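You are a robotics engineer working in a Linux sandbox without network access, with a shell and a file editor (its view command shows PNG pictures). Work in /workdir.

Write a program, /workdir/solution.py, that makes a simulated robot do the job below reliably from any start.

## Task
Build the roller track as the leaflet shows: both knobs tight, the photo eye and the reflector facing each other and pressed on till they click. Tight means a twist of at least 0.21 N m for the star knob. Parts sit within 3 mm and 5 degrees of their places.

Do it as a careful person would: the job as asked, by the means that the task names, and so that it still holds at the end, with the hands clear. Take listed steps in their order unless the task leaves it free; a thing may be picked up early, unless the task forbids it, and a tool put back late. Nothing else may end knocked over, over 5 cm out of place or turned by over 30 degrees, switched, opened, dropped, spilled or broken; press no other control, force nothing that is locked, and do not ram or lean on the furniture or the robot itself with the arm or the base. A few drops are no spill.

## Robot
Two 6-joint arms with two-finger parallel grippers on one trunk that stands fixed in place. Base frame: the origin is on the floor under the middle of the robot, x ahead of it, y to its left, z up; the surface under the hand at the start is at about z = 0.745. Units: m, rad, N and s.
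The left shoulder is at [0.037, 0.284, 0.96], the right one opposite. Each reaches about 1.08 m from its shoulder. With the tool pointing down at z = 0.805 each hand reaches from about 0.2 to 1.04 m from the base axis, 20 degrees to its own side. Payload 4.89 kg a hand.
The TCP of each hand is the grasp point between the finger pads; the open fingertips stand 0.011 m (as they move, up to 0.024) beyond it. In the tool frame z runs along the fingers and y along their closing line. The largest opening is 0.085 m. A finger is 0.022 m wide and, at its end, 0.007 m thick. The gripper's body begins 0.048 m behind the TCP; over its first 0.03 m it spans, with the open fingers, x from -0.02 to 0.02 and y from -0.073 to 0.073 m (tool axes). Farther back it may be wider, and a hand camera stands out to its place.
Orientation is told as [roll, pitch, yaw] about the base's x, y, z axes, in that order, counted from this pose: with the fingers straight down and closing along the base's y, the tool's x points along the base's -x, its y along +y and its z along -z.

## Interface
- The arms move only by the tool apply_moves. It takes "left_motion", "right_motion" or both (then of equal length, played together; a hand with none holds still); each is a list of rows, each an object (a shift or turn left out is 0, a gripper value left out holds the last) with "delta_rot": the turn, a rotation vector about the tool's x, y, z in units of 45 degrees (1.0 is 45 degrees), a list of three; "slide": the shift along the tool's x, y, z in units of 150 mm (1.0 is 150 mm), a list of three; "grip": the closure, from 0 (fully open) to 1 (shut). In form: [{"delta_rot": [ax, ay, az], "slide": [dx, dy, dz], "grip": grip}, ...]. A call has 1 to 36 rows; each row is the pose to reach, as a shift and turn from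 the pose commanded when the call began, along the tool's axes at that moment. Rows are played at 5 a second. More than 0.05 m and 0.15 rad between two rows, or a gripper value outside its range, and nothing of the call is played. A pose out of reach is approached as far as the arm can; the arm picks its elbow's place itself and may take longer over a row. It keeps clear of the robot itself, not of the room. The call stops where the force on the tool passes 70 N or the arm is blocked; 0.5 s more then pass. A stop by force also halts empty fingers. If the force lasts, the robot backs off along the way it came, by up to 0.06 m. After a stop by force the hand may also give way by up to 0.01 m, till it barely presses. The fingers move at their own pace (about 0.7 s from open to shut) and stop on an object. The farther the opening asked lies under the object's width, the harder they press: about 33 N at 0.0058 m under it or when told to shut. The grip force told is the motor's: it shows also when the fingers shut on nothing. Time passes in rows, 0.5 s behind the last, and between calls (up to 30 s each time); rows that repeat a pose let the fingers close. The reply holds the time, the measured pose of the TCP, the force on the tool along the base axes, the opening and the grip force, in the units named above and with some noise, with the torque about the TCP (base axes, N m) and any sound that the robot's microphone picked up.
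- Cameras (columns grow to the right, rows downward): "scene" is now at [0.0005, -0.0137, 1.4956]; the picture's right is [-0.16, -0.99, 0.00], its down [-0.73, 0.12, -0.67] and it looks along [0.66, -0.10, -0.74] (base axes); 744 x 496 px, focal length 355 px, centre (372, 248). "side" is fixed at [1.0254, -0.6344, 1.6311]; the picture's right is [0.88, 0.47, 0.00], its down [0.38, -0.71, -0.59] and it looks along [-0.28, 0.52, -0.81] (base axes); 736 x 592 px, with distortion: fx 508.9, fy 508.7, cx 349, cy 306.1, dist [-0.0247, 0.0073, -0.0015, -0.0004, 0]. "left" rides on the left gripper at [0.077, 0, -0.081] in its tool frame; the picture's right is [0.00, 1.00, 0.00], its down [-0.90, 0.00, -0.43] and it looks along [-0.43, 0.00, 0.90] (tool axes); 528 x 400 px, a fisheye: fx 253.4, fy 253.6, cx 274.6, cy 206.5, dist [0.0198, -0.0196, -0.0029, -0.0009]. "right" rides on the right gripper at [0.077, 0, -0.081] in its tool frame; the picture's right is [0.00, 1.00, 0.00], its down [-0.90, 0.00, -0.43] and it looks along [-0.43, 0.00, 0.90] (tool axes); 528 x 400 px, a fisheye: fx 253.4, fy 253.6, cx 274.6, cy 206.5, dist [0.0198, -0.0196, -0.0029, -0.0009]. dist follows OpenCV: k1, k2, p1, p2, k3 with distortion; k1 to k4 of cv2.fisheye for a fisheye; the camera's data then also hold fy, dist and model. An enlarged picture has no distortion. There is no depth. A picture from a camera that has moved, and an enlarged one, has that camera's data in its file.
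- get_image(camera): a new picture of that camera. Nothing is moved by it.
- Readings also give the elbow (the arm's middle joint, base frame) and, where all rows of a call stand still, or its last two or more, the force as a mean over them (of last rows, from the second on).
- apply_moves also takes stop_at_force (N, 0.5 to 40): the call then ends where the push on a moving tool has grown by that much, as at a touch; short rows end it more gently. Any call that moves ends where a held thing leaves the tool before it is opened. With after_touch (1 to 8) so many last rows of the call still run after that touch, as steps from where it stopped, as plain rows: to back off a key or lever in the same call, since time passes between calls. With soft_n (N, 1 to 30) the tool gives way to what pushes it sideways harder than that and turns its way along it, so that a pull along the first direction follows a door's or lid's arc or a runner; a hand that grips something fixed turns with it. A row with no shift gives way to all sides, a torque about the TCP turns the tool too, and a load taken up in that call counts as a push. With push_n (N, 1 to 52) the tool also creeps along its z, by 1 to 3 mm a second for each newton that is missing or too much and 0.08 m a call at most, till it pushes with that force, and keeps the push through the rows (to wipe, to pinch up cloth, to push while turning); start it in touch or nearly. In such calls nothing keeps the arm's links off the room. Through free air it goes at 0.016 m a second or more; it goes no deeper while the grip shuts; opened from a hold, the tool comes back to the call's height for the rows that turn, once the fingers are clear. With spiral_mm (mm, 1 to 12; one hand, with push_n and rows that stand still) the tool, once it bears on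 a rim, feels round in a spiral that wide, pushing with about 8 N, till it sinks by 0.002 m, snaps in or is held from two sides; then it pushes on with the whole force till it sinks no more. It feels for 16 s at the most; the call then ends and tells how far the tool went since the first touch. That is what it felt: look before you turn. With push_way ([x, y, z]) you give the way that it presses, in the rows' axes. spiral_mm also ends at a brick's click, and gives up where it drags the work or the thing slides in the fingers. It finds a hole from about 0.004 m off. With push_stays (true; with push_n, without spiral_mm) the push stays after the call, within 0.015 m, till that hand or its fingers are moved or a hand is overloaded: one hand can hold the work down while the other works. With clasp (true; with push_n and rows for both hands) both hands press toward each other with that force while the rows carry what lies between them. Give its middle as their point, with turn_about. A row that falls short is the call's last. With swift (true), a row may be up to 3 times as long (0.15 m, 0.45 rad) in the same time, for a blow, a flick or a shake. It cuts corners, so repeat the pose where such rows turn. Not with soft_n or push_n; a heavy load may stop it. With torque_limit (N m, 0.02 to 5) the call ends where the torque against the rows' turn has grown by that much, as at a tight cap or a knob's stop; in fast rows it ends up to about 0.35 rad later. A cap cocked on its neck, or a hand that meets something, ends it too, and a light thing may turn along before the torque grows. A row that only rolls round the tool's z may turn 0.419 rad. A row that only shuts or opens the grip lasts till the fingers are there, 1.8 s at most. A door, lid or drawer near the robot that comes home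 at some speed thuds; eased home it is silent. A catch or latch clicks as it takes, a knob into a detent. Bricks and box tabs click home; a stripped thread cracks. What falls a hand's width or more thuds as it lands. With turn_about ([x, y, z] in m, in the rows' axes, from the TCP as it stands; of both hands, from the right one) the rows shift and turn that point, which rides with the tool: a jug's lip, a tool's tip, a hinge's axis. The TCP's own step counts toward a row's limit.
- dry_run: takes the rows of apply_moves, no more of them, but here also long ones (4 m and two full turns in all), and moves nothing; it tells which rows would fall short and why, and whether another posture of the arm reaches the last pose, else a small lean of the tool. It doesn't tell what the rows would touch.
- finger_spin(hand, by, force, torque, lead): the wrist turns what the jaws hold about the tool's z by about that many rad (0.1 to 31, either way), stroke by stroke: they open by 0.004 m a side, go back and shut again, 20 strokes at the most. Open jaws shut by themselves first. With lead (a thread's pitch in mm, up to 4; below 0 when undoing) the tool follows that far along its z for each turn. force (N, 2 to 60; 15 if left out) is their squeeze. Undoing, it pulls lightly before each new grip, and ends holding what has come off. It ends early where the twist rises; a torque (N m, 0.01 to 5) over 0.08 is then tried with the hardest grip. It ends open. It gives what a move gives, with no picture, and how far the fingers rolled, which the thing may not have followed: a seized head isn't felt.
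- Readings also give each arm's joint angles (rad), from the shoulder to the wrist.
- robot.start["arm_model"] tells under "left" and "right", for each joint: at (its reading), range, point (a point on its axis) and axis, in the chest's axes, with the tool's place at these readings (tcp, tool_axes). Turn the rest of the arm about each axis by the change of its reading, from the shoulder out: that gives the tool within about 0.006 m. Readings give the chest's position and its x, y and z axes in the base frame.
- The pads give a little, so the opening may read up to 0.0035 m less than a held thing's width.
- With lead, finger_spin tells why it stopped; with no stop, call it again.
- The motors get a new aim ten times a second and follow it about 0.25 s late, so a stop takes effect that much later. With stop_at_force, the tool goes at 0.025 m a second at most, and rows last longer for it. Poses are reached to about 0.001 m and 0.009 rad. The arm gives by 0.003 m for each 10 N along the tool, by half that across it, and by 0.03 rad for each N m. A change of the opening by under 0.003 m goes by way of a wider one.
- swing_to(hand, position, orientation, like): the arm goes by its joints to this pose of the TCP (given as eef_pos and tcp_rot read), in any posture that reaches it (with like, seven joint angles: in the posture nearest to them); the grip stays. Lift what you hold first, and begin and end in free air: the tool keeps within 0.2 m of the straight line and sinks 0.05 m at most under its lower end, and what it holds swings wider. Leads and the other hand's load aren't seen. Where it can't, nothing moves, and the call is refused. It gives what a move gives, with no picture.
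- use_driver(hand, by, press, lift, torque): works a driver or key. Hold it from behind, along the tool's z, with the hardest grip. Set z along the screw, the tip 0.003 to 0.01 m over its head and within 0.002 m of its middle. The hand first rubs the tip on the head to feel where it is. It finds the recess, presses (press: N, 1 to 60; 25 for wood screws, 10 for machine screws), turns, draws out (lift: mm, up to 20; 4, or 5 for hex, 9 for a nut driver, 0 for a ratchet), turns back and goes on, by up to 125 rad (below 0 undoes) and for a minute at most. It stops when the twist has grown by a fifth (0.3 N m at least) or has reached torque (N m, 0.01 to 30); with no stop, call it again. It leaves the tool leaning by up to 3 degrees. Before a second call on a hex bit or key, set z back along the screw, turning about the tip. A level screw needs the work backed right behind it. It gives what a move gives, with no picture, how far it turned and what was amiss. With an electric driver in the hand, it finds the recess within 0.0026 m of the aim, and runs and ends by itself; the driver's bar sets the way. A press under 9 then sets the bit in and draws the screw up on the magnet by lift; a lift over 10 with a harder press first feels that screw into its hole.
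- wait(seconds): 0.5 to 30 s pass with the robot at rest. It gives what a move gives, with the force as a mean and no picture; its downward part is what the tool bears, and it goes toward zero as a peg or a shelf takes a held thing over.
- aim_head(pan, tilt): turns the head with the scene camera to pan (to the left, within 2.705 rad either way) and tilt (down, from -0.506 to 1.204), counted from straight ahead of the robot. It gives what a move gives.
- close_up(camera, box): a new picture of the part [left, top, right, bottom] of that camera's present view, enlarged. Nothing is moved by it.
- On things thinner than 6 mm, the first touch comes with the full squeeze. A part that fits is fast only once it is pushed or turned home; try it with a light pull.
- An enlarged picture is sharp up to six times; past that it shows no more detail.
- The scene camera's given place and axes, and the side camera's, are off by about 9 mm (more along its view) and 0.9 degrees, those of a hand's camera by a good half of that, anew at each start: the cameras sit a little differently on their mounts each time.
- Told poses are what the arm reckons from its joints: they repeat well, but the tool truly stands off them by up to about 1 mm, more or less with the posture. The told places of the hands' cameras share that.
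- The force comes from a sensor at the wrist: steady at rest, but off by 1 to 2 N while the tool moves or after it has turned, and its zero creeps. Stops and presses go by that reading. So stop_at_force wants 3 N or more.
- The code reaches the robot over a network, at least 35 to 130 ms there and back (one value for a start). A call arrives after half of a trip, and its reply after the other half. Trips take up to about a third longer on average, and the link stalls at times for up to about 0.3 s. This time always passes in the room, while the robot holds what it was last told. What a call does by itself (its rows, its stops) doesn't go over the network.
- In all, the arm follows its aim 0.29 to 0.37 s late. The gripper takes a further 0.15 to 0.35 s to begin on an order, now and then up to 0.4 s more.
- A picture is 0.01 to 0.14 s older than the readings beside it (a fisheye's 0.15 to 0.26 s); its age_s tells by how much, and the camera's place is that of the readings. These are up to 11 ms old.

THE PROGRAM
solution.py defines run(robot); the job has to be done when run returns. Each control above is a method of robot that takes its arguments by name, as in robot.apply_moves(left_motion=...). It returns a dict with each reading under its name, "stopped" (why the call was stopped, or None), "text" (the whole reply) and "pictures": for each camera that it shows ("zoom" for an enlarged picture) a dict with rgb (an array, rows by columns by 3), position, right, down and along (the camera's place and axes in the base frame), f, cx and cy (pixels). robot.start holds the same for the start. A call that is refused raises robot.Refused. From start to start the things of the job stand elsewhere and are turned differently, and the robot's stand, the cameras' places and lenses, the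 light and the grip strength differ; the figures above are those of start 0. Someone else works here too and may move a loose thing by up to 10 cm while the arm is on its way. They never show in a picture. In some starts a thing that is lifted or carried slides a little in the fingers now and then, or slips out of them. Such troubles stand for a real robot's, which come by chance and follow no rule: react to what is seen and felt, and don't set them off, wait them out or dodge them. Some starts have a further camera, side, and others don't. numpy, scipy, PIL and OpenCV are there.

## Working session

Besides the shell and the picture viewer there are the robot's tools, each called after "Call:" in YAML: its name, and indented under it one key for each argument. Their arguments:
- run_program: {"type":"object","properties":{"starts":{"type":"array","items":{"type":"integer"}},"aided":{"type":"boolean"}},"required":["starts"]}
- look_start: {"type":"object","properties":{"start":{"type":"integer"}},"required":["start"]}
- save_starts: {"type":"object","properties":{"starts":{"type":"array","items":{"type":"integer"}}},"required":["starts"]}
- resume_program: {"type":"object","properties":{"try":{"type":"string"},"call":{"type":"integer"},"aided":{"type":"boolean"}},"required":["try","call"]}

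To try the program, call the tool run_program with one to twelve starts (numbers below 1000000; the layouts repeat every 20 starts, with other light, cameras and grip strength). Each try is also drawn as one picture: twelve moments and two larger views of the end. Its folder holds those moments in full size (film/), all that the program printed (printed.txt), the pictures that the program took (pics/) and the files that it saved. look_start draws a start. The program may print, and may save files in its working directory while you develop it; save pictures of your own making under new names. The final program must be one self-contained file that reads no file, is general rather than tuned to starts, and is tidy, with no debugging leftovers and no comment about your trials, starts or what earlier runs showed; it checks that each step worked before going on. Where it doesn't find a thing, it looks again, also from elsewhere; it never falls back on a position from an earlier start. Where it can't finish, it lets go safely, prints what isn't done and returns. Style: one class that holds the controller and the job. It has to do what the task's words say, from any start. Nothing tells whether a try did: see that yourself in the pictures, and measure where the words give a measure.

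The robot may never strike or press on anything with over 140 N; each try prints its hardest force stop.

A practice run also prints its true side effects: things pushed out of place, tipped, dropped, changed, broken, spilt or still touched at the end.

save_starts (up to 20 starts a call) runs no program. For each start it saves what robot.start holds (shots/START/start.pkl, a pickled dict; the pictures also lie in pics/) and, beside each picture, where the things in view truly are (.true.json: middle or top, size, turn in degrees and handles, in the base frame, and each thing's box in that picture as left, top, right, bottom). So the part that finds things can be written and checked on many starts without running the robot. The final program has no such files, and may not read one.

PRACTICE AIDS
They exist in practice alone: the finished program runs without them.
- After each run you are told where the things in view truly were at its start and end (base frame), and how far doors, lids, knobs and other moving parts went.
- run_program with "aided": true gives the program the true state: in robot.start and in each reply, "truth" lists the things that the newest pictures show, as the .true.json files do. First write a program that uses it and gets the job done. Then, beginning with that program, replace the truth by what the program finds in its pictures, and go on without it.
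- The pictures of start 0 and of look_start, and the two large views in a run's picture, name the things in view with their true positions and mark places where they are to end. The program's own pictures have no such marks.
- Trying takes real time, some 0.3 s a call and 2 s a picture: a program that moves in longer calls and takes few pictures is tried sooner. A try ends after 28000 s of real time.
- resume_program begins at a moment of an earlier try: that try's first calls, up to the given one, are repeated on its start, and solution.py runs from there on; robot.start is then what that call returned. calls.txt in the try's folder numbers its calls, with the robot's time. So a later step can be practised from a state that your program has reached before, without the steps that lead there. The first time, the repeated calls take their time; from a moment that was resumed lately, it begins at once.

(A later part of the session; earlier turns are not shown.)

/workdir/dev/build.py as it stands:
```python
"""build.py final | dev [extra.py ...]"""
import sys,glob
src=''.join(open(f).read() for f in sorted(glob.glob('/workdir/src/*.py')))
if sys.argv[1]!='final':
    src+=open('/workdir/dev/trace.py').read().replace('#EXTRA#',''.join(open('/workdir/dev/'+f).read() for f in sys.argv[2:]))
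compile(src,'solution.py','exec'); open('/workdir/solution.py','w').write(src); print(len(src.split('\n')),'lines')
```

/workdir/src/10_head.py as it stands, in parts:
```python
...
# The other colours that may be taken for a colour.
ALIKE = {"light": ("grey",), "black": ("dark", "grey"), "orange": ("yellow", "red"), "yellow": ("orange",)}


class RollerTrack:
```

```bash
cd /workdir && cat src/50_find.py
```

```text
    # ------------------------------------------------------------------ finding things

    def chart(self, views, colour, height, blockers=(), alike=None):
        """A colour's share in each cell of the map at some heights (mm) over the table, and in how many views.
        What the blockers cover does not count; with alike, only where their uppermost solid has such a colour."""
        covers = sorted(((self.carry(pose, solid.corners), not alike or solid.colour in alike)
                         for solids, pose in blockers for solid in solids), key=lambda cover: cover[0][:, 2].max())
        total = np.zeros((np.size(height), *self.grid.shape[:2], 2), np.float32)
        for view in views:
            hidden = np.zeros(view.size[::-1], np.float32)
            for corners, hides in covers + [(self.carry(view.tool, solid.corners), True) for solid in view.fingers[3:]]:
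                outline = self.project(view, corners).clip(-5000, 5000)
                cv2.fillConvexPoly(hidden, cv2.convexHull(outline.astype(np.int32)), int(hides))
            free = 1 - cv2.dilate(hidden, np.ones((7, 7)))
            lens = np.array([[view.f, 0, view.centre[0]], [0, view.f, view.centre[1]], [0, 0, 1]])
            for layer, z in zip(total, np.atleast_1d(height)):
                cells = np.array([[CELL, 0, MAP_X[0]], [0, CELL, MAP_Y[0]], [0, 0, TABLE + z * MM], [0, 0, 1]])
                layer += cv2.warpPerspective(np.dstack([view.colours[colour] * free, free]),
                                             lens @ np.linalg.inv(self.camera(view))[:3] @ cells, layer.shape[1::-1],
                                             flags=cv2.INTER_LINEAR | cv2.WARP_INVERSE_MAP)
        return (total[..., 0] / (total[..., 1] + 0.01)).squeeze(), total[..., 1].squeeze()

    @staticmethod
    def blobs(mask, least):
        """The connected regions of a mask, without what is narrower than so many cells; the largest first."""
        mask = cv2.morphologyEx(mask.astype(np.uint8), cv2.MORPH_OPEN, np.ones((least, least)))
        count, labels = cv2.connectedComponents(mask, connectivity=4)
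        return [labels == label + 1 for label in np.argsort(-np.bincount(labels.ravel(), minlength=count)[1:])[:40]]

    def map_table(self, views):
        """Finds the table's top, the wall behind it and the leaflets that lean before the wall."""
        share = self.chart(views, "table", 0)[0]
        sure = self.blobs(share > 0.6, 5)
        if not sure:
            raise RuntimeError("the table is not in sight")
        bare = self.blobs(share > 0.12, 4)[0]
        outline = cv2.boxPoints(cv2.minAreaRect(cv2.findNonZero(sure[0].astype(np.uint8))))
        top = cv2.fillConvexPoly(np.zeros(bare.shape, np.uint8), outline.astype(np.int32), 1)
        self.table = cv2.erode(top, np.ones((9, 9))) > 0
        wall = self.grid[self.table][:, 0].max() / MM
        solids = [self.block((wall, wall + 100), 1500, (0, 1000))]
        for blob in self.blobs(self.table & ~bare, 35):
            x, y = self.grid[blob].T / MM
            if x.max() > wall - 60:
                sides = y[x < x.min() + 40].min(), y[x < x.min() + 40].max()
                solids.append(self.solid([(x.min() + back, side, z) for back, z in LEAFLET for side in sides]))
                self.table &= cv2.dilate(blob.astype(np.uint8), np.ones((5, 5))) == 0
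        self.room = [([solid], self.pose((0, 0, TABLE))) for solid in solids]

    def map_clutter(self, views):
        """Makes an obstacle of each small thing on the table that is not a part of the job."""
        self.clutter = []
        share, seen = self.chart(views, "table", 0, self.obstacles()[len(self.room):])
        for blob in self.blobs(cv2.dilate((self.table & (seen > 0.5) & (share < 0.3)).astype(np.uint8), np.ones((3, 3))), 7):
            rim = cv2.convexHull((self.grid[blob] / MM).astype(np.float32))[:, 0]
            if np.ptp(rim, axis=0).max() < 130:
                solid = self.solid([(x, y, z) for x, y in rim for z in (0, 35)], "any")
                self.clutter.append(([solid], self.pose((0, 0, TABLE))))

    def on_table(self, points):
        cells = np.rint((points[..., :2] - self.grid[0, 0]) / CELL).astype(int).clip(0, np.array(self.table.shape[::-1]) - 1)
        return self.table[cells[..., 1], cells[..., 0]]

    def spots(self, views, kind, count, blockers):
        """The poses on the table where a thing's colour best fills its outline and ends there."""
        colour, length, width, height = LOOKS[kind]
        share = self.chart(views, colour, height, blockers)[0]
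        half = int(np.hypot(length, width) / 2 * MM / CELL) + 6
        y, x = np.mgrid[-half:half + 1, -half:half + 1] * CELL / MM
        best, yaws = np.full(share.shape, -1.0), np.zeros(share.shape)
        for yaw in np.arange(0, np.pi, min(0.2, 8 / max(length, width))):
            out = np.maximum(np.abs(x * np.cos(yaw) + y * np.sin(yaw)) - length / 2,
                             np.abs(y * np.cos(yaw) - x * np.sin(yaw)) - width / 2)
            core, rim = np.clip(0.5 - out / 2, 0, 1), np.clip(3.5 - np.abs(out - 6), 0, 1)
            score = cv2.filter2D(share, -1, core / core.sum() - 0.8 * rim / rim.sum())
            best, yaws = np.maximum(score, best), np.where(score > best, yaw, yaws)
        best[~self.table], found = -1, []
        while len(found) < count and best.max() > 0.3:
            peak = np.unravel_index(best.argmax(), best.shape)
            pose = self.pose((*self.grid[peak], TABLE + height * MM * (kind == "roller")), (0, 0, yaws[peak]))
            found.append(pose)
            best[np.all(np.abs((self.grid - self.grid[peak]) @ pose[:2, :2]) < (0.8 * length * MM, width * MM), axis=-1)] = -1
        return found

    def identify(self, views, kind, guess, reach, blockers):
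        """The best fit of a thing near a guess, whichever way it faces, in the view that shows it best."""
        shape = self.track() if kind == "bed" else self.shapes[kind]
        points = self.carry(guess, shape.edges[::5, 0])
        view = max(views, key=lambda view: self.in_sight(view, points, blockers).mean()
                   - np.linalg.norm(self.camera(view)[:3, 3] - guess[:3, 3]))
        rise, tilt = (3, 6) if kind == "roller" else (0.15, 0.2)
        ways = {"bed": 2, "eye": 4, "reflector": 4}.get(kind, 1)
        spread = reach, reach, rise, 0.2, tilt, 0.01 if kind == "knob" else 3 + 400 / max(LOOKS[kind][1:3])
        return self.best_of([self.fit([view], shape, guess @ self.at(yaw=2 * np.pi * k / ways), spread, blockers, guess)
                             for k in range(ways)], colour_weight=1)

    def find(self, views, kind, count, before, blockers=()):
        """Up to so many standing things of a kind, the surest first; tries also where they were before."""
        fixture, things = kind in ("bed", "cradle"), []
        for guess in self.spots(views, kind, count + (7 if kind == "reflector" else 3), blockers) + before:
            fit = self.identify(views, kind, guess, 14 if kind == "bed" else 8, blockers)
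            if fit and fit.edge > (0.3 if fixture else 0.45) and fit.colour > 0.5:
                evidence = fit.merit if fixture else self.evidence(kind, self.fit(
                    views, self.shapes[kind], fit.pose, (2, 2, 1, 0.2, 1, 2), blockers, fit.pose))
                if fixture or evidence > 4:
                    things.append(Record(kind=kind, pose=fit.pose, evidence=evidence, stray=False, sure=True))
        found = []
        for thing in sorted(things, key=lambda thing: -thing.evidence):
            if all(self.apart(thing.pose, other.pose)[0] > 0.012 for other in found):
                found.append(thing)
        return found[:count]

    def bodies(self, views, kind, least):
        """The points of each body of a part's colour that so many views show and no known thing accounts for."""
        colour, heights = LOOKS[kind][0], np.arange(4, 130 if kind in BARS else 100, 6)
        share, seen = self.chart(views, colour, heights, self.obstacles()[len(self.room):],
                                 (colour, "any", *ALIKE.get(colour, ())))
        filled = (share > 0.6) & (seen > least - 0.5) & self.table
        filled = ndimage.binary_opening(filled, np.ones((1, 4, 4)))
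        labels, count = ndimage.label(ndimage.binary_dilation(filled, np.ones((1, 3, 3)), 3) if kind in BARS else filled)
        labels *= filled
        found = []
        for label in np.argsort(-np.bincount(labels.ravel(), minlength=count)[1:])[:12]:
            layer, row, column = np.nonzero(labels == label + 1)
            found.append(np.c_[self.grid[row, column], TABLE + heights[layer] * MM])
        return found

    def go_near(self, goal):
        """Takes the open hand to a pose, or as near to it as it reaches and the room allows."""
        for _ in range(200):
            if not self.reaches(self.hand, goal) or self.clearance(self.carry(goal, self.hand_points(0.085)), self.room) < 0.02:
                goal[:2, 3] += 0.02 * ((0.45, 0.2 * SIDE[self.hand]) - goal[:2, 3])
        try:
            self.travel(goal, opening=0.085)
        except RuntimeError:
            if self.reading["stopped"]:
                raise

    def look_from(self, goal):
        self.go_near(goal)
        return self.look(FAR_BOX)

    def look_around(self, point, radius):
        """Slanting views of what lies round a point from four sides, from high enough to clear all on the table."""
        def stations(hand):
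            ahead = self.posture(hand, self.down(*point, 0))[1]
            back = self.pose(-self.carry(self.told_mount, np.array([0, 0, LOOK_DISTANCE]))[0])
            return [self.down(*point, ahead + yaw) @ back for yaw in np.array([-3, -1, 1, 3]) * np.pi / 4]

        self.use(max(SIDE, key=lambda hand: sum(self.reaches(hand, goal) for goal in stations(hand))
                     + 0.5 * (hand == self.hand) + 0.1 * SIDE[hand] * point[1]))
        lens, views = self.robot.start["pictures"][self.hand], []
        half = lens["f"] * radius / LOOK_DISTANCE
        for goal in stations(self.hand):
            self.go_near(goal)
            ray = self.carry(np.linalg.inv(self.tool(self.hand) @ self.mount[self.hand]), point)[0]
            middle = (lens["cx"], lens["cy"]) + lens["f"] * np.arctan(ray[:2] / ray[2])
            middle = middle.clip(half, np.array(lens["rgb"].shape[1::-1]) - half)
            views.append(self.look(np.r_[middle - half, middle + half].round().astype(int).tolist()))
        return views

    def evidence(self, kind, fit):
        """How much speaks for a fit of a part; less if it would float, or lie inside the table or another thing."""
        if not fit:
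            return 0
        points = self.carry(fit.pose, self.shapes[kind].edges[::3, :1])
        gaps = np.minimum(self.clearance(points, self.obstacles()), points[:, 0, 2] - TABLE)
        share = 0.3 if np.mean(gaps < -3 * MM) > 0.1 else 0.6 if gaps.min() > 6 * MM else 1
        return share * np.sqrt(fit.count) * (fit.merit - 0.5)

    def lay(self, body, kind):
        """A level frame along a body of points, and its slope; of a bar only the points near its axis count."""
        for _ in range(5 if kind in BARS else 1):
            middle = np.percentile(body, (2, 98), axis=0).mean(0)
            along, across = np.linalg.svd((body - body.mean(0))[:, :2], full_matrices=False)[2]
            off = np.abs((body - np.median(body, axis=0))[:, :2] @ across)
            body = body[off <= max(np.percentile(off, 85), 0.012)]
        slope = np.polyfit(body[:, :2] @ along, body[:, 2], 1)[0] * (LOOKS[kind][1] > 60)
        return self.pose(middle, (0, 0, np.arctan2(*along[::-1]))), np.arctan(slope)

    def recognise(self, views, kind, point):
        """The best fit of a part near a point, however it lies, or over its place in the track."""
        def attempt(guess, spread, axes):
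            fits.append(self.fit(views, shape, guess, spread, self.obstacles(), axes))

        shape, guided, fits = self.shapes[kind], SEATS[kind][2], []
        place = self.bed @ self.next_step(kind).place @ self.at(z=guided / 2)
        attempt(place, (3, 3, guided / 2 + 1, 2, 3, 3), place)
        near = [body for body in self.bodies(views, kind, 2) if np.hypot(*(body - point).T[:2]).min() < 0.08]
        spread = (22, 8, 12, 40, 6, 4) if kind in BARS else (12, 12, 12, 25, 25, 20 if LOOKS[kind][1] > 60 else 45)
        for (flat, slope), turn in product([self.lay(body, kind) for body in near[:2]], self.attitudes(kind, True)):
            frame, lying = flat @ self.pose(turn=(0, -slope, 0)), turn @ self.pose(-shape.middle)
            attempt(frame @ lying, spread, frame)
            for floor in (0, BED_TOP)[:1 + (kind in BARS)]:
                attempt(self.raised(flat @ lying, floor * MM - self.lowest(kind, flat @ lying)),
                        (spread[0], 12, 2, 2, 1, 4 + spread[5]), flat)
        changes = self.attitudes(kind) if kind not in BARS else (
            [self.at(shift) for shift in (-84, -42, 42, 84)] + [self.pose(turn=(k * np.pi / 4, 0, 0)) for k in range(1, 8)])
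        best, last = max(fits, key=lambda fit: self.evidence(kind, fit)), 0
        while self.evidence(kind, best) > last + 1.5:
            last, middle = self.evidence(kind, best), best.pose @ self.pose(shape.middle)
            for change in changes:
                attempt(middle @ change @ self.pose(-shape.middle),
                        (22, 6, 6, 20, 3, 3) if kind in BARS else (5, 5, 5, 15, 15, 15), middle)
            best = max(fits, key=lambda fit: self.evidence(kind, fit))
        self.fits = fits
        return best if self.evidence(kind, best) > 6 and best.edge > 0.4 and best.colour > 0.3 else None

    def examine(self, kind, spot):
        """Looks closely for a part near a spot, and again if it lies off the middle. A stray does not stand on the table."""
        for _ in range(2):
            point = np.append(spot[:2], TABLE + 0.03)
            fit = self.recognise(self.look_around(point, 0.19 if kind in BARS else 0.1), kind, point)
            if not fit:
                return
            spot = self.carry(fit.pose, self.shapes[kind].middle)[0]
            if np.hypot(*(spot - point)[:2]) < 0.05:
                stray = self.askew(kind, fit.pose[2, :3]) > 0.13 or self.lowest(kind, fit.pose) > (9 if kind == "roller" else 3) * MM
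                pose = fit.pose if stray else self.level(fit.pose) if kind == "roller" else self.resting(fit.pose)
                self.loose.append(Record(kind=kind, pose=pose, stray=stray, sure=True))
                return

    def search(self, views, kind, count):
        """Looks for missing parts wherever their colour shows, first near where the last part was handled."""
        spots, count = [body.mean(0)[:2] for body in self.bodies(views, kind, 1)], count + len(self.loose)
        if self.trail is not None:
            spots.sort(key=lambda spot: np.linalg.norm(spot - self.trail))
            spots.insert(sum(np.linalg.norm(spot - self.trail) < 0.15 for spot in spots[:2]), self.trail)
        for spot in spots[:count - len(self.loose) + 4]:
            if len(self.loose) < count:
                self.examine(kind, spot)

    def find_parts(self, views):
        """Finds the parts that are still to be built in; those that are doubtful or missing get a closer look."""
        built = [(self.shapes[step.kind].solids, self.bed @ step.place) for step in self.steps if step.done]
        wanted = Counter(["cradle"] + [step.kind for step in self.steps if not step.done])
        known, self.loose, self.clutter, doubtful = self.loose, [], self.foreign, []
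        for kind, count in wanted.items():
            before = [thing.pose for thing in known if thing.kind == kind and thing.sure and not thing.stray]
            for thing in self.find(views, kind, count, before, built):
                untouched = self.trail is None and (thing.evidence > 15 or kind == "roller")
                unmoved = any(np.hypot(*(thing.pose - old)[:2, 3]) < 0.008 for old in before)
                (self.loose if untouched or unmoved or kind == "cradle" else doubtful).append(thing)
        for thing in doubtful:
            self.examine(thing.kind, thing.pose[:2, 3])
        for kind, count in (wanted - Counter(["cradle"] + [thing.kind for thing in self.loose])).items():
            self.search(views, kind, count)
        self.map_clutter(views)
        self.foreign = self.clutter if len(self.loose) == sum(wanted.values()) else []

    def audit(self, views):
        """Takes back each step whose colourful part no longer shows in its place; tells whether there was none."""
        blockers, gone = [(self.track().solids, self.bed)], []
        for step in self.steps:
            if step.done and step.kind in ("roller", "stop", "rail", "eye"):
                pose = self.bed @ step.place
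                sights = self.features(views, self.shapes[step.kind], pose, blockers)
                if sum(len(seen.skin) for seen in sights) > 15 and self.rate(sights, pose, pose[None], 0)[1] < 0.15:
                    step.done, gone = False, gone + [step]
        return not gone

    def survey(self):
        """Looks over the table with both hands, each time from a little elsewhere, and finds what is on it."""
        views, (dx, dy, yaw) = [], SURVEY_SHIFTS[self.surveys % len(SURVEY_SHIFTS)]
        self.surveys += 1
        for hand in sorted(SIDE, key=lambda hand: hand != self.hand):
            self.use(hand)
            views += [self.look_from(self.down(x + dx, (y + dy) * SIDE[hand], 1.1, yaw * SIDE[hand]))
                      for x, y in SURVEY]
        self.map_table(views)
        before = [] if self.bed is None else [self.resting(self.bed)]
        beds = self.find(views, "bed", 1, before)
        if not beds:
            raise RuntimeError("the bed is not in sight")
        self.bed = beds[0].pose @ self.at(yaw=np.pi * any(beds[0].pose[:3, 0] @ old[:3, 0] < 0 for old in before))
        for hand in sorted(SIDE, key=lambda hand: hand != self.hand):
            if self.mount[hand] is self.told_mount:
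                self.use(hand)
                self.calibrate()
        self.map_table(views)
        self.audit(views)
        self.find_parts(views)

    def follow_arrow(self, views):
        """Turns the bed's frame round if the flow arrow's white head shows at its other end."""
        def brightness(pose):
            points = self.carry(pose, np.array(list(product((54, 56, 58), (-5, -3, 3, 5), [BED_TOP]))) * MM)
            pixels = [self.project(view, points)[self.in_sight(view, points)].round().astype(int) for view in views]
            return np.vstack([view.tone[y, x] for view, (x, y) in zip(views, map(np.transpose, pixels))]).mean()

        self.bed = max(self.bed, self.bed @ self.at(yaw=np.pi), key=brightness)

    def calibrate(self):
        """Finds how the working hand's camera sits on its mount, from views of the bed."""
        hand, shape = self.hand, self.track()
        views = [self.look_from(self.down(*self.bed[:2, 3] + (0.03 * np.cos(yaw), shift + 0.03 * np.sin(yaw)), z, yaw))
                 for shift, z, yaw in ((0.1, 1.02, 0), (-0.1, 1.02, 0), (0, 0.95, 1.5), (0, 0.95, -1.5))]
        for spread in ((14, 14, 8, 1.5, 1.5, 3), (3, 3, 3, 0.7, 0.7, 1)):
            fits = [self.fit([view], shape, self.bed, spread) for view in views]
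            fits = [fit for fit in fits if fit and fit.edge > 0.3]
            if len(fits) < 3:
                self.mount[hand] = self.told_mount
                raise RuntimeError("the bed is not where it was seen")

            def unpack(values):
                return (self.told_mount @ self.pose(values[:3] * 0.004, values[3:6] * 0.008),
                        self.bed @ self.at(values[6] * 30, values[7] * 30, 0, values[8] * 0.1))

            def misfit(values):
                mount, bed = unpack(values)
                parts = [values]
                for fit in fits:
                    view, points = fit.sights[0].view, fit.sights[0].points[::fit.count // 12]
                    parts.append((self.project(view, self.carry(bed, points), view.tool @ mount)
                                  - self.project(view, self.carry(fit.pose, points))).ravel())
                return np.concatenate(parts)

            self.bed = self.resting(self.bed)
            self.mount[hand], self.bed = unpack(least_squares(misfit, np.zeros(9), loss="soft_l1").x)
            self.follow_arrow(views)
```

```bash
cd /workdir && cat src/60_job.py
```

```text
    # ------------------------------------------------------------------ planning

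    def make_steps(self):
        """What the leaflet shows, in its order: each part's kind and its place on the bed."""
        sides, quarter = (-POST_Y, POST_Y), np.pi / 2
        parts = ([("frame", self.at(0, y, BED_TOP)) for y in sides]
                 + [("roller", self.at(x, 0, BED_TOP + 28, quarter)) for x in NOTCHES[:5]]
                 + [("stop", self.at(NOTCHES[5], 0, BED_TOP, quarter))]
                 + [("rail", self.at(0, y, FRAME_TOP)) for y in sides]
                 + [("knob", self.at(POST_X, y, RAIL_TOP)) for y in sides]
                 + [("eye", self.at(-POST_X, -POST_Y, RAIL_TOP, quarter)),
                    ("reflector", self.at(-POST_X, POST_Y, RAIL_TOP, -quarter))])
        return [Record(kind=kind, place=place, done=False) for kind, place in parts]

    def next_step(self, kind=None):
        return next((step for step in self.steps if not step.done and kind in (None, step.kind)), None)

    def grasp(self, width, shift=0, height=0, lean=0):
        """A tool pose from above, with the fingertips at a height and shifted toward the camera's side (mm)."""
        tips = self.at(-shift, 0, height) @ self.pose(turn=(0, lean, 0))
        return tips @ self.at(z=self.fingertip(width * MM) / MM) @ DOWN

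    def grasps(self, kind, way, leans):
        """The tool's poses in a standing part's frame for one way of gripping it, and what each costs."""
        (turn, width, middle), (ways, heights, shifts) = way, GRIPS[kind]
        options = list(product((0, 180), enumerate(heights), shifts, leans))
        poses = [self.at(middle, yaw=np.radians(turn + flip)) @ self.grasp(width, shift, height + 11 * abs(np.sin(lean)), lean)
                 for flip, (_, height), shift, lean in options]
        costs = [0.2 * rank + 0.012 * abs(shift - shifts[0]) + abs(lean) + 0.1 * (width - ways[0][1])
                 for _, (rank, _), shift, lean in options]
        return np.array(poses), np.array(costs)

    def hindrance(self, hand, tools, opening, obstacles, floor=TABLE + 1.5 * MM):
        """What it costs to bring a hand down to each pose: more if crowded or failed before, infinite out of reach."""
        points = self.carry(tools, self.hand_points(opening))
        fine = np.array([self.reaches(hand, tool) and self.reaches(hand, self.raised(tool, 0.09)) for tool in tools])
        fine &= points[..., 2].min(1) > floor
        costs, gaps = np.full(len(tools), np.inf), self.clearance(points[fine], obstacles)
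        costs[fine] = np.select([gaps > 0, gaps > -0.02], [np.exp(-np.abs(gaps) / 0.003), 1 - gaps / 0.001], np.inf)
        for failed, tool in self.failures:
            costs += 0.6 * (failed == hand) * np.exp(-np.abs((tools - tool)[:, :3] / (0.3, 0.3, 0.3, 0.01)).max(axis=(1, 2)))
        return costs

    def plan(self, kind, things):
        """The best choice of part, hand, grasp and turn at its place; it leads onward unless the part must move first."""
        place, plans = self.next_step(kind).place, []
        for leans in LEANS:
            for way, hand in product(GRIPS[kind][0], SIDE):
                (grasps, costs), width = self.grasps(kind, way, leans), way[1] * MM
                turns, placing = [None], [np.full(len(grasps), RELAY_COST)]
                for turn in self.turns(kind) if kind != "knob" or leans == LEANS[0] else ():
                    tools = self.bed @ place @ turn @ grasps
                    facing = tools[:, :3, 0] @ self.bed[:3, 0] * (kind in BARS)
                    hindrance = self.hindrance(hand, tools, width + 4 * MM, self.obstacles(things))
                    placing.append(np.where(hindrance < 1, hindrance / 2, 2 * hindrance) - facing / 4)
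                    turns.append(turn)
                for thing, (spare, extra) in product(things, SPARES):
                    tools, opening = self.level(thing.pose) @ grasps, width + spare * MM
                    total = self.hindrance(hand, tools, opening, self.obstacles([thing])) + placing + costs + extra
                    turn, grasp = np.unravel_index(total.argmin(), total.shape)
                    plans.append(Record(thing=thing, hand=hand, grasp=grasps[grasp], width=width, opening=opening,
                                        up=np.array([0, 0, 1]), turn=turns[turn], onward=turn > 0,
                                        cost=total.min() + 0.1 * (hand != self.hand)))
            best = min(plans, key=lambda plan: plan.cost, default=None)
            if best and best.cost < 0.8:
                break
        return best if best and np.isfinite(best.cost) else None

    def plan_rescue(self, thing):
        """The best way to grip a stray, and which of its sides is up when it is set down; onward if that rights it."""
        shape, lie, plans = self.shapes[thing.kind], self.lie(thing.pose[2, :3]), []
        for quarter, hand, (spare, extra) in product(range(4), SIDE, SPARES):
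            box = self.pose(shape.middle) @ lie @ self.at(yaw=quarter * np.pi / 2)
            length, width, height = np.ptp(self.carry(np.linalg.inv(box), shape.corners), axis=0) / MM
            if width > 60:
                continue
            shifts = (0, -12, 12, -24, 24, -40, 40)[:1 + 2 * int(min(length / 45, 3))]
            ways = [(shift, lean, self.grasp(0, lean=lean)[2, :3]) for shift in shifts for lean in (0, -0.44, 0.44)]
            if length > 60:
                ways.append((shifts[-1], 0, np.array([0, SIDE[hand], 0])))
            else:
                ways += [(0, lean, self.grasp(0, lean=after)[2, :3]) for lean, after in (TIPPING, TIPPING[::-1])]
            options = [Record(thing=thing, hand=hand, width=width * MM, opening=(width + spare) * MM, shift=shift,
                              grasp=box @ self.grasp(width, shift, tips, lean), up=up, handed=bool(up[1]),
                              cost=extra + 0.012 * abs(shift) + 0.04 * (tips + 8))
                       for shift, lean, up in ways for tips in (-8, -4, 0, 4) + (12,) * int(height > 40)]
            tools = thing.pose @ np.array([option.grasp for option in options])
            costs = self.hindrance(hand, tools, (width + spare) * MM, self.obstacles([thing]))
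            for option, tool, cost in zip(options, tools, costs):
                option.up = (option.grasp[:3, :3] @ option.up).round()
                gain = self.askew(thing.kind, lie[:3, 2]) - self.askew(thing.kind, option.up)
                option.onward = gain > 1
                option.cost += cost + 0.3 * np.arccos(-tool[2, 2].clip(-1, 1)) - gain + 0.1 * (hand != self.hand)
                plans += [option] if np.isfinite(cost) and (option.onward or option.up @ lie[:3, 2] > 0.5) else []
        return min(plans, key=lambda plan: plan.cost, default=None)

    def free_spot(self):
        """A pose on the table to set the held part down in: clear of everything, and good to fetch it from."""
        kind, grasp, shape = self.held.kind, np.linalg.inv(self.held.pose), self.shapes[self.held.kind]
        lie, stray = self.lie(self.held.up).T, self.askew(kind, self.held.up) > 1
        height = TABLE - self.carry(lie, shape.corners)[:, 2].min()
        spots = np.array([self.pose((x, y, height), (0, 0, yaw)) for x, y, yaw in product(
            np.arange(0.3, 0.85, 0.03), np.arange(-0.48, 0.49, 0.03), np.arange(8) * np.pi / 4)]) @ lie
        points = self.carry(spots, shape.edges[::12, 0])
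        room = self.clearance(points, self.obstacles(), 0.05) * self.on_table(points).all(1)
        ranks = np.hypot(spots[:, 0, 3] - 0.5, spots[:, 1, 3]) - 20 * room
        spots = spots[np.argsort(ranks)[:np.clip(np.count_nonzero(room > 0.012), 1, 1500)]]
        spots = spots[self.hindrance(self.hand, spots @ grasp, self.held.width + 0.01, self.obstacles(), TABLE - 0.01) < 0.1]
        if not len(spots):
            raise RuntimeError("there is no free spot")
        for spot in spots[:60:5]:
            thing = Record(kind=kind, pose=spot)
            plan = self.plan_rescue(thing) if stray else self.plan(kind, [thing])
            if plan and plan.onward:
                return spot
        return spots[0]

    # ------------------------------------------------------------------ handling a part

    def approach(self, kind):
        """Goes over the best part of a kind and looks closely at it; returns the plan for it."""
        for _ in range(3):
            plan = self.plan(kind, [thing for thing in self.loose if thing.kind == kind])
            if not plan:
                raise RuntimeError(f"no {kind} is found within reach")
            thing, expected = plan.thing, plan.thing.pose
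            self.use(plan.hand)
            self.attempt, self.trail = (plan.hand, self.level(expected) @ plan.grasp), expected[:2, 3]
            self.travel(self.attempt[1] @ self.at(z=-140 if kind in BARS else -80), plan.opening)
            fit = self.identify([self.look(FAR_BOX if kind in BARS else CLOSE_BOX)], kind, expected, 9, self.obstacles([thing]))
            thing.sure = False
            if not fit or fit.edge < 0.45 or fit.colour < 0.3:
                raise RuntimeError(f"the {kind} is not where it was seen")
            thing.pose, thing.sure = fit.pose, True
            distance, angle = self.apart(expected, fit.pose)
            if distance < 4 * MM and angle < 0.1:
                break
        return plan

    def take(self, plan, tool, near=False):
        """Comes down to a tool pose round a part, and shuts the fingers on it."""
        thing, self.attempt = plan.thing, (plan.hand, tool)
        self.use(plan.hand)
        if not near:
            self.travel(self.raised(tool, 0.08), plan.opening)
        self.move(self.raised(tool, 0.035))
        thing.sure = False
        if not self.feel(tool, 8, 4 * MM):
            raise RuntimeError("the fingers met something")
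        self.grip(0)
        width = self.reading[self.hand + "_opening"]
        if abs(width - plan.width) > (6 if thing.stray else 3) * MM:
            raise RuntimeError(f"the {thing.kind} is not between the fingers")
        pose = np.linalg.inv(self.tool(self.hand)) @ thing.pose
        pose[1, 3] = np.linalg.inv(plan.grasp)[1, 3]
        self.loose = [other for other in self.loose if other is not thing]
        self.holds[self.hand] = Record(kind=thing.kind, width=width, pose=pose, up=thing.pose[2, :3])

    def lift(self, height):
        """Draws the held part up by so many mm; lets go of it if it is caught."""
        goal = self.raised(self.aim[self.hand], height * MM)
        if not any(self.feel(goal, 10, 4 * MM) for _ in range(2)) and self.reading["stopped"]:
            self.release()
            raise RuntimeError("it is caught")

    def release(self):
        """Opens the fingers a little and draws the hand back."""
        self.holds[self.hand] = None
        self.grip(min(0.085, self.reading[self.hand + "_opening"] + 8 * MM))
        way = self.line(self.aim[self.hand], self.aim[self.hand] @ self.at(z=-70))
        self.play(way + way[-1:] * 2)

    def set_down(self):
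        kind, spot = self.held.kind, self.free_spot()
        goal = spot @ np.linalg.inv(self.held.pose)
        self.travel(self.raised(goal, 0.045))
        if self.feel(self.raised(goal, 0.012), 8, 3 * MM):
            self.feel(self.raised(goal, -6 * MM), 4, 1.5 * MM)
        self.release()
        return Record(kind=kind, pose=spot, stray=False, sure=False)

    def hand_over(self, shift):
        """Rolls the held part a quarter turn about its length, and takes it from above with the other hand."""
        giver, side, shape = self.hand, SIDE[self.hand], self.shapes[self.held.kind]
        self.travel(self.down(*MEETING, -side * (np.pi / 2 + MEETING_YAW)) @ self.pose(turn=(-side * np.pi / 2, 0, 0)))
        thing = Record(kind=self.held.kind, pose=self.tool(giver) @ self.held.pose, stray=True)
        width = np.ptp(self.carry(self.held.pose, shape.corners)[:, 2])
        tool = (self.pose(self.carry(thing.pose, shape.middle)[0], (0, 0, side * (np.pi / 2 - MEETING_YAW)))
                @ self.grasp(width / MM, shift, -3))
        taker = self.hand = next(hand for hand in SIDE if hand != giver)
        self.take(Record(thing=thing, hand=taker, grasp=np.linalg.inv(thing.pose) @ tool, width=width,
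                         opening=min(0.085, width + 0.024)), tool)
        self.hand = giver
        self.release()
        self.move(self.aim[giver] @ self.at(z=-80))
        self.use(taker)

    def rescue(self, thing):
        """Takes a stray to a free spot on the table, a quarter turn nearer to standing if that can be done."""
        plan = self.plan_rescue(thing)
        if not plan:
            raise RuntimeError(f"the {thing.kind} cannot be gripped where it lies")
        self.take(plan, thing.pose @ plan.grasp)
        self.lift(np.clip(90 - self.lowest(thing.kind, thing.pose) / MM, 20, 75))
        if plan.handed:
            self.hand_over(plan.shift)
        self.held.up = plan.up
        self.examine(thing.kind, self.carry(self.set_down().pose, self.shapes[thing.kind].middle)[0])

    # ------------------------------------------------------------------ fitting a part

    def look_at_held(self, view):
        """Finds how the held part sits in the fingers: as it was gripped, unless the picture shows that it slid."""
        kind, shape, guess = self.held.kind, self.shapes[self.held.kind], view.tool @ self.held.pose
        fit = self.fit([view], shape, guess, (2 if LOOKS[kind][1] > 60 else 0.7, 1.5, 10, 1, 10, 1), (), view.tool)
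        kept = self.fit([view], shape, guess, (1.5, 1, 0.02, 0.02, 0.02, 0.8 if kind in BARS else 0.3), (), view.tool)
        if fit and kept and kind != "roller":
            slide = np.abs(self.carry(fit.pose - kept.pose, shape.corners)[:, 2]).max()
            fit = fit if slide > 3 * MM and fit.merit > kept.merit + 0.15 else kept
        if not fit or fit.edge < 0.4:
            raise RuntimeError(f"the {kind} sits askew in the fingers")
        self.held.pose = np.linalg.inv(view.tool) @ fit.pose
        return fit.pose

    def look_at_bed(self, view, blockers):
        fit = self.fit([view], self.track(), self.resting(self.bed), (4, 4, 1, 0.2, 0.2, 1.5), blockers)
        if not fit or fit.edge < 0.3:
            raise RuntimeError("the bed is not where it was seen")
        self.bed = fit.pose

    def insert(self, place):
        """Lines the held part up with its place and lowers it; returns the mm that it stays above."""
        kind = self.held.kind
        vantage, entry, _ = SEATS[kind]
        over = self.at(y=-place[1, 3] / MM if kind in BARS else 0, z=vantage) @ place
        self.attempt = self.hand, self.bed @ place @ np.linalg.inv(self.held.pose)
        self.travel(self.bed @ over @ np.linalg.inv(self.held.pose))
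        view = self.look(LONG_BOX if kind in BARS else NEAR_BOX)
        self.look_at_bed(view, [(self.shapes[kind].solids, self.look_at_held(view))])
        goal = self.bed @ place @ np.linalg.inv(self.held.pose)
        self.move(self.raised(goal, (entry + 8) * MM))
        self.feel(self.raised(goal, (entry + 2) * MM), 6, 2 * MM)
        return self.lower(self.bed @ place)

    def lower(self, seat):
        """Lowers the held part gently to a pose, feeling for its way where it catches; returns the mm left."""
        bar, guided = self.held.kind in BARS, SEATS[self.held.kind][2]
        grasp, aim, caught = np.linalg.inv(self.held.pose), seat, np.inf
        while True:
            self.feel(self.raised(aim @ grasp, -3 * MM), 4 if bar else 5, (2 if bar else 1.5) * MM)
            left = (self.tool(self.hand) - aim @ grasp)[2, 3] / MM
            if left < caught - 3:
                seat, caught, tries = aim, left, 0
            if left < 3 or (left < guided and tries >= 3 * bar) or tries == len(NUDGES):
                return left
            x, y, yaw = NUDGES[tries]
            aim, tries = seat @ self.at(x, y, 0, yaw), tries + 1
            self.play([self.raised(aim @ grasp, (left + 1) * MM)] * 2)

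    def tighten(self, left):
        """Runs the knob down its stud till the twist rises; tells whether it had come all the way by then."""
        self.holds[self.hand] = None
        for _ in range(5):
            self.reading = self.robot.finger_spin(hand=self.hand, by=25, force=15, torque=KNOB_TWIST, lead=KNOB_PITCH)
            self.aim[self.hand] = self.tool(self.hand)
            left -= self.reading["fingers rolled"] / (2 * np.pi) * KNOB_PITCH
            if "twist" in (self.reading["stopped"] or ""):
                return left < 3.5
        return False

    def press_on(self, left):
        """Presses the held part down its post till it clicks, or till it is plain that it has clicked before."""
        seat = self.tool(self.hand)[2, 3] - left * MM
        goal = self.raised(self.aim[self.hand], -(left + 8) * MM)
        for force in (8, 12, 16, 20):
            home = not self.feel(goal, force, MM) and self.tool(self.hand)[2, 3] < seat + 1.5 * MM
            if self.sounds[-1:] in (["snap"], ["click"]):
                home = True
                break
        self.play([self.raised(self.aim[self.hand], -1.5 * MM)] * 2)
        return home

    def sits(self, step, pose, height):
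        """The pose of a step's place if a part stands right over it, by less than a height (mm); else None."""
        length, tall = LOOKS[step.kind][1] * (step.kind != "knob"), LOOKS[step.kind][3] * (step.kind != "roller")
        marks = np.array([(-length / 2, 0, 0), (length / 2, 0, 0), (0, 0, tall)]) * MM
        for turn in self.turns(step.kind):
            seat = self.bed @ step.place @ turn
            x, y, z = (self.carry(pose, marks) - self.carry(seat, marks)).T / MM
            if np.hypot(x, y).max() < 4.5 and -6 < z.min() and z.max() < height:
                return seat
        return None

    def check(self, step):
        """Makes sure from above that a part sits in its place, and that those before it have stayed in theirs."""
        view, shape = self.look(FAR_BOX), self.shapes[step.kind]
        self.look_at_bed(view, [(shape.solids, self.bed @ step.place)])
        goal = self.bed @ step.place
        fit = self.fit([view], shape, goal, (4, 4, 5 if step.kind in BARS else 0.3, 1, 2, 3), self.obstacles(), goal)
        if not fit or fit.edge < 0.45 or self.sits(step, fit.pose, 6) is None:
            raise RuntimeError(f"the {step.kind} does not sit in its place")
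        step.done = True
        if not self.audit([view]):
            raise RuntimeError("a part has left its place")

    # ------------------------------------------------------------------ the job

    def fasten(self, step, left):
        """Finishes a part that the track guides, lets go of it and checks it."""
        fast = {"knob": self.tighten, "eye": self.press_on, "reflector": self.press_on}.get(step.kind, lambda left: True)(left)
        self.release()
        if not fast or self.sounds[-1:] == ["pop"]:
            raise RuntimeError(f"the {step.kind} does not get fast")
        self.check(step)

    def resume(self, step, thing, seat):
        """Grips a part again that stands over its place already, and takes it home from there."""
        if step.kind in BARS + ("roller", "stop") and self.sits(step, thing.pose, 2.5) is not None:
            self.loose, step.done = [other for other in self.loose if other is not thing], True
            return
        plan = self.plan(step.kind, [thing])
        if not plan:
            raise RuntimeError(f"the {step.kind} is out of reach")
        self.take(plan, self.level(thing.pose) @ plan.grasp)
        seat = self.level(thing.pose) if step.kind == "knob" else seat
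        seat[:3, 3] = *thing.pose[:2, 3], (self.bed @ step.place)[2, 3]
        self.play([self.raised(seat @ np.linalg.inv(self.held.pose), thing.pose[2, 3] - seat[2, 3])] * 2)
        self.fasten(step, self.lower(seat))

    def build(self, step):
        """Takes one part to its place, or to a spot from where a hand can do that."""
        plan, (vantage, _, guided) = self.approach(step.kind), SEATS[step.kind]
        self.take(plan, self.level(plan.thing.pose) @ plan.grasp, near=True)
        self.lift(30)
        if not plan.onward:
            self.loose.append(self.set_down())
            return
        for _ in range(2):
            left = self.insert(step.place @ plan.turn)
            if left < guided:
                return self.fasten(step, left)
            self.lift(vantage - left)
        raise RuntimeError(f"the {step.kind} does not go into its place")

    def advance(self, step):
        """Does the next thing toward a step; strays come first."""
        strays, self.sounds = [thing for thing in self.loose if thing.stray], []
        for thing in strays:
            seat = self.sits(step, thing.pose, SEATS[step.kind][2] + 1)
            if thing.kind == step.kind and seat is not None:
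                return self.resume(step, thing, seat)
        return self.rescue(strays[0]) if strays else self.build(step)

    def recover(self):
        """Frees the hands after a trouble."""
        if self.hand and not self.held:
            self.release()
        for hand in SIDE:
            if self.holds[hand]:
                self.use(hand)
                self.set_down()

    def run(self):
        troubles, stale = 0, True
        for _ in range(120):
            step = self.next_step()
            if not step or troubles > 7:
                break
            try:
                if stale:
                    self.recover()
                    for hand in SIDE if not self.surveys else ():
                        self.use(hand)
                    self.survey()
                stale = False
                self.advance(step)
                troubles *= not step.done
            except (RuntimeError, self.robot.Refused) as trouble:
                print(f"{step.kind}: {trouble}")
                troubles, stale = troubles + 1, True
                self.failures += [self.attempt] if self.attempt else []
            self.attempt = None
        undone = [step.kind for step in self.steps if not step.done]
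        try:
            if undone:
                print("Not done:", ", ".join(undone))
                self.recover()
            self.park()
        except (RuntimeError, self.robot.Refused) as trouble:
            print(f"The hands are not put away: {trouble}")


def run(robot):
    RollerTrack(robot).run()
```

```bash
cd /workdir && python3 - <<'E'
p='src/60_job.py'; s=open(p).read()
s=s.replace("""            except (RuntimeError, self.robot.Refused) as trouble:
                print(f"{step.kind}: {trouble}")""","""            except (*TROUBLES, self.robot.Refused) as trouble:
                print(f"{step.kind}: {trouble}")""")
s=s.replace("""        except (RuntimeError, self.robot.Refused) as trouble:
            print(f"The hands""","""        except (*TROUBLES, self.robot.Refused) as trouble:
            print(f"The hands""")
open(p,'w').write(s)
p='src/10_head.py'; s=open(p).read()
s=s.replace('''"orange": ("yellow", "red"), "yellow": ("orange",)}
''','''"orange": ("yellow", "red"), "yellow": ("orange",)}
# What a step may end with: a check that failed, or a sum over something that the pictures did not show.
TROUBLES = (RuntimeError, ValueError, IndexError, ArithmeticError, cv2.error)
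''')
open(p,'w').write(s)
E
cat dev/trace.py; cat dev/smoke.py; cat dev/ev.py
```

```text
# ---------------------------------------------------------------- dev wrapper (not in the final file)
import pickle as _pk, time as _tm, re as _re, traceback as _tb
_OUT = None
def _say(*a):
    print(*a, file=_OUT, flush=True)
def _f(v, n=1): return '(' + ' '.join('%.*f' % (n, x) for x in np.ravel(v)) + ')'
def _p6(T): return _f(T[:3, 3] * 1000) + _f(np.degrees(Rotation.from_matrix(T[:3, :3]).as_rotvec()), 2)
class _Proxy:
    def __init__(s, robot):
        s.r = robot; s.start = robot.start; s.Refused = robot.Refused; s.log = []; s.t = None; s.truth = robot.start.get('truth')
    def __getattr__(s, name):
        def call(**kw):
            try: r = getattr(s.r, name)(**kw)
            except s.Refused as e:
                s.log.append((name, kw, str(e))); _say('#%d REFUSED' % len(s.log), name, e); raise
            q = dict(r); q['pictures'] = {k: {a: b for a, b in p.items() if a != 'rgb'} for k, p in (r.get('pictures') or {}).items()}
            s.log.append((name, kw, q))
            if r.get('truth'): s.truth = r['truth']
            h = s.t.hand
            if h and h + '_eef_pos' in r:
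                opts = {k: v for k, v in kw.items() if 'motion' not in k and k != 'hand'}
                extra = [l for l in r['text'].split('\n') if not _re.match(r'(left|right)[_ ]|chest|head|time_s', l)]
                p = np.array(r[h + '_eef_pos']) * 1000 - (0, 0, 745)
                _say('  #%d' % len(s.log), h[0], '' if name == 'apply_moves' else name, opts or '', _f(p), 'F' + _f(r[h + '_force']), 'T' + _f(r[h + '_wrist_torque'], 2),
                     'o%.1f g%.0f' % (r[h + '_opening'] * 1000, r[h + '_grip_force']), ' | '.join(extra).replace("the force on the tool changed by as much as was asked; the commanded pose now lies on the row's line, as far along as the tool got", 'FORCE')[:400])
            return r
        return call
import copy as _cp
class _Dev(RollerTrack):
    shots = []
    states = []
    quiet = 0
    def snap(s, tag, *a):
        keep = {k: getattr(s, k) for k in ('mount', 'table_tint', 'steps', 'holds', 'hand', 'bed', 'room', 'clutter', 'loose', 'failures', 'aim', 'surveys', 'told_mount', 'foreign', 'trail')}
        keep['table'] = None if s.table is None else np.packbits(s.table)
        s.states.append((tag, len(s.robot.log), _pk.dumps((keep, a)), s.robot.truth))
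    def find(s, *a, **k):
        s.quiet += 1
        try: return super().find(*a, **k)
        finally: s.quiet -= 1
    def recognise(s, views, kind, point):
        s.snap('recognise', kind, point); s.quiet += 1; c0 = _tm.process_time()
        try: r = super().recognise(views, kind, point)
        finally: s.quiet -= 1
        _say('  recognised', kind, 'cpu %.0f' % (_tm.process_time() - c0), r and (_p6(r.pose), 'up', _f(r.pose[2, :3], 2), 'e%.2f c%.2f m%.2f n%d' % (r.edge, r.colour, r.merit, r.count)), s.true(kind, point))
        if r: s.overlay(kind, r)
        return r
    def true(s, kind, point):
        T = [x for x in s.robot.truth or () if kind in x['name'] and 'cradle' not in x['name']]
        if not T: return ''
        x = min(T, key=lambda x: np.linalg.norm(np.array(x['centre']) - point))
        return 'TRUE %s yaw %s tilt %s' % (_f(np.array(x['centre']) * 1000), x['yaw'], x.get('tilt'))
    def free_spot(s):
        s.snap('free_spot'); s.quiet += 1; c0 = _tm.process_time()
        try: r = super().free_spot()
        finally: s.quiet -= 1
        _say('  spot', _p6(r), 'cpu %.0f' % (_tm.process_time() - c0)); return r
    def plan(s, kind, *a):
        p = super().plan(kind, *a)
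        if p and not s.quiet: _say('plan', kind, p.hand, _p6(p.thing.pose), _p6(p.grasp), 'o%.0f c%.2f' % (p.opening * 1000, p.cost), '' if p.onward else 'RELAY')
        return p
    def plan_rescue(s, thing):
        p = super().plan_rescue(thing)
        if p and not s.quiet: _say('plan_rescue', thing.kind, p.hand, _p6(thing.pose @ p.grasp), 'w%.0f o%.0f c%.2f' % (p.width * 1000, p.opening * 1000, p.cost), 'up', p.up, 'handed' * p.handed, 'onward' * bool(p.onward))
        return p
    def make_view(s, *a):
        v = super().make_view(*a); v.call = len(s.robot.log); return v
    def overlay(s, name, r):
        for q in r.sights: s.shots.append((q.view.call, name, s.project(q.view, s.carry(r.pose, q.points)).astype(np.float32), r.edge, r.colour))
    def fit(s, views, shape, guess, spread, *a, **k):
        r = RollerTrack.fit(s, views, shape, guess, spread, *a, **k)
        name = ([n for n, v in s.shapes.items() if v is shape] + ['track'])[0]
        if s.quiet: return r
        if r is None: _say('    fit', name, None)
        else:
            _say('    fit', name, 'd' + _p6(np.linalg.inv(guess) @ r.pose), 'e%.2f c%.2f m%.2f n%d' % (r.edge, r.colour, r.merit, r.count))
            s.overlay(name, r)
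        return r
def _traced(name):
    def method(s, *a, **k):
        _say('>', name, *[x if isinstance(x, (str, int, float)) else getattr(x, 'kind', '') for x in a], 't=%.0f' % s.reading['time_s'])
        if name in ('survey', 'check', 'advance', 'insert', 'rescue'): s.snap(name, *a)
        try:
            r = getattr(super(_Dev, s), name)(*a, **k)
            if name == 'lower': _say('< LEFT', s.held.kind, '%.1f' % r)
            if name == 'survey':
                _say('< bed', _p6(s.bed), [_p6(np.linalg.inv(s.told_mount) @ s.mount[h]) for h in SIDE], 'clutter', len(s.clutter))
                for t in s.loose: _say('<   ', t.kind, _p6(t.pose), 'STRAY' * bool(t.stray))
            return r
        except Exception as e:
            _say('!', name, repr(e)); raise
    return method
for _n in ('survey', 'calibrate', 'approach', 'take', 'insert', 'lower', 'set_down', 'tighten', 'press_on', 'check', 'examine', 'rescue', 'resume', 'hand_over', 'search', 'recover', 'advance', 'audit', 'tap'):
    if hasattr(RollerTrack, _n): setattr(_Dev, _n, _traced(_n))
_MAIN = _Dev
#EXTRA#
def run(robot):
    global _OUT
    _OUT = open('dev.txt', 'w'); p = _Proxy(robot); t = _MAIN(p); p.t = t; t0 = _tm.time(); c0 = _tm.process_time()
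    try: t.run()
    except Exception:
        _say(_tb.format_exc()); print('CRASH', _tb.format_exc()[-300:])
    _say('real %.0f s cpu %.0f s calls %d' % (_tm.time() - t0, _tm.process_time() - c0, len(p.log)))
    st = dict(robot.start); st['pictures'] = {}
    _pk.dump((st, p.log, t.shots), open('log.pkl', 'wb')); _pk.dump(t.states, open('states.pkl', 'wb'))
"""smoke.py RUN [ncalls]: plays the current dev build against a run's logged replies, as long as the calls keep their kind"""
import sys,os,pickle,glob,cv2,numpy as np
sys.path.insert(0,'/workdir/dev'); from shots import load
d=glob.glob('/workdir/runs/'+sys.argv[1]+'*')[0]; st,log,_,pic=load(d); N=int(sys.argv[2]) if len(sys.argv)>2 else 10**9
s0=pickle.load(open('/workdir/shots/0/start.pkl','rb')); st['pictures']=s0['pictures']
class End(BaseException): pass
class Robot:
    start=st; i=0
    class Refused(Exception): pass
    def __getattr__(s,name):
        def call(**kw):
            if s.i>=min(N,len(log)): raise End('end of log')
            n,k,r=log[s.i]
            if n!=name:
                if name=='apply_moves' and s.last: return s.last
                while log[s.i][0]!=name and s.i<len(log)-1: s.i+=1
                n,k,r=log[s.i]
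            s.i+=1; r=dict(r)
            if name=='close_up': r['pictures']={'zoom':dict(r['pictures']['zoom'],rgb=cv2.imread(pic[s.i])[...,::-1])}
            else: s.last=r
            return r
        return call
os.makedirs('/tmp/smoke',exist_ok=True); os.chdir('/tmp/smoke'); G={}; exec(open('/workdir/solution.py').read(),G); R=Robot(); R.last=None
try: G['run'](R)
except End as e: print('stopped at call',R.i,e)
"""ev.py RUN [c0 c1] : events with the call number (or all lines between two calls)"""
import sys,glob,re
d=glob.glob('/workdir/runs/'+sys.argv[1]+'*')[0]; c=0; last=None
lo,hi=(int(sys.argv[2]),int(sys.argv[3])) if len(sys.argv)>3 else (0,1e9); full=len(sys.argv)>4
for l in open(d+'/dev.txt'):
    l=l.rstrip(); m=re.match(r'\s*#(\d+)',l)
    if m: c=int(m.group(1))
    if not lo<=c<=hi: continue
    if full: print(l.replace("'stop_at_force'","saf").replace('stopped in row','row')[:int(sys.argv[4])]); continue
    if re.match(r'! (advance|survey|recover)|DROP |plan_rescue|  recognised|> (resume|hand_over|search|tap)|  spot|.*RELAY|#\d+ REFUSED|.*passed its limit|.*blocked',l):
        print(c,re.sub(r'RuntimeError|\.0(?=[ )])','',l)[:210])
```

```bash
cd /workdir && python3 dev/build.py dev x_drop.py && OMP_NUM_THREADS=1 timeout 500 python3 dev/smoke.py 016_start48 70 2>&1 | tail -5; tail -5 /tmp/smoke/dev.txt | cut -c1-200
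```

```text
1499 lines
roller: a move fell short
stopped at call 70 end of log
> recover t=207
  #70 r   (364.1 190.9 109.9) F(-0.5 -1.5 -0.5) T(0.27 -0.05 0.01) o38.4 g0 
  #71 r   (364.1 190.9 109.9) F(-0.5 -1.5 -0.5) T(0.27 -0.05 0.01) o38.4 g0 
> survey t=207
  #72 r   (364.1 190.9 109.9) F(-0.5 -1.5 -0.5) T(0.27 -0.05 0.01) o38.4 g0 
```

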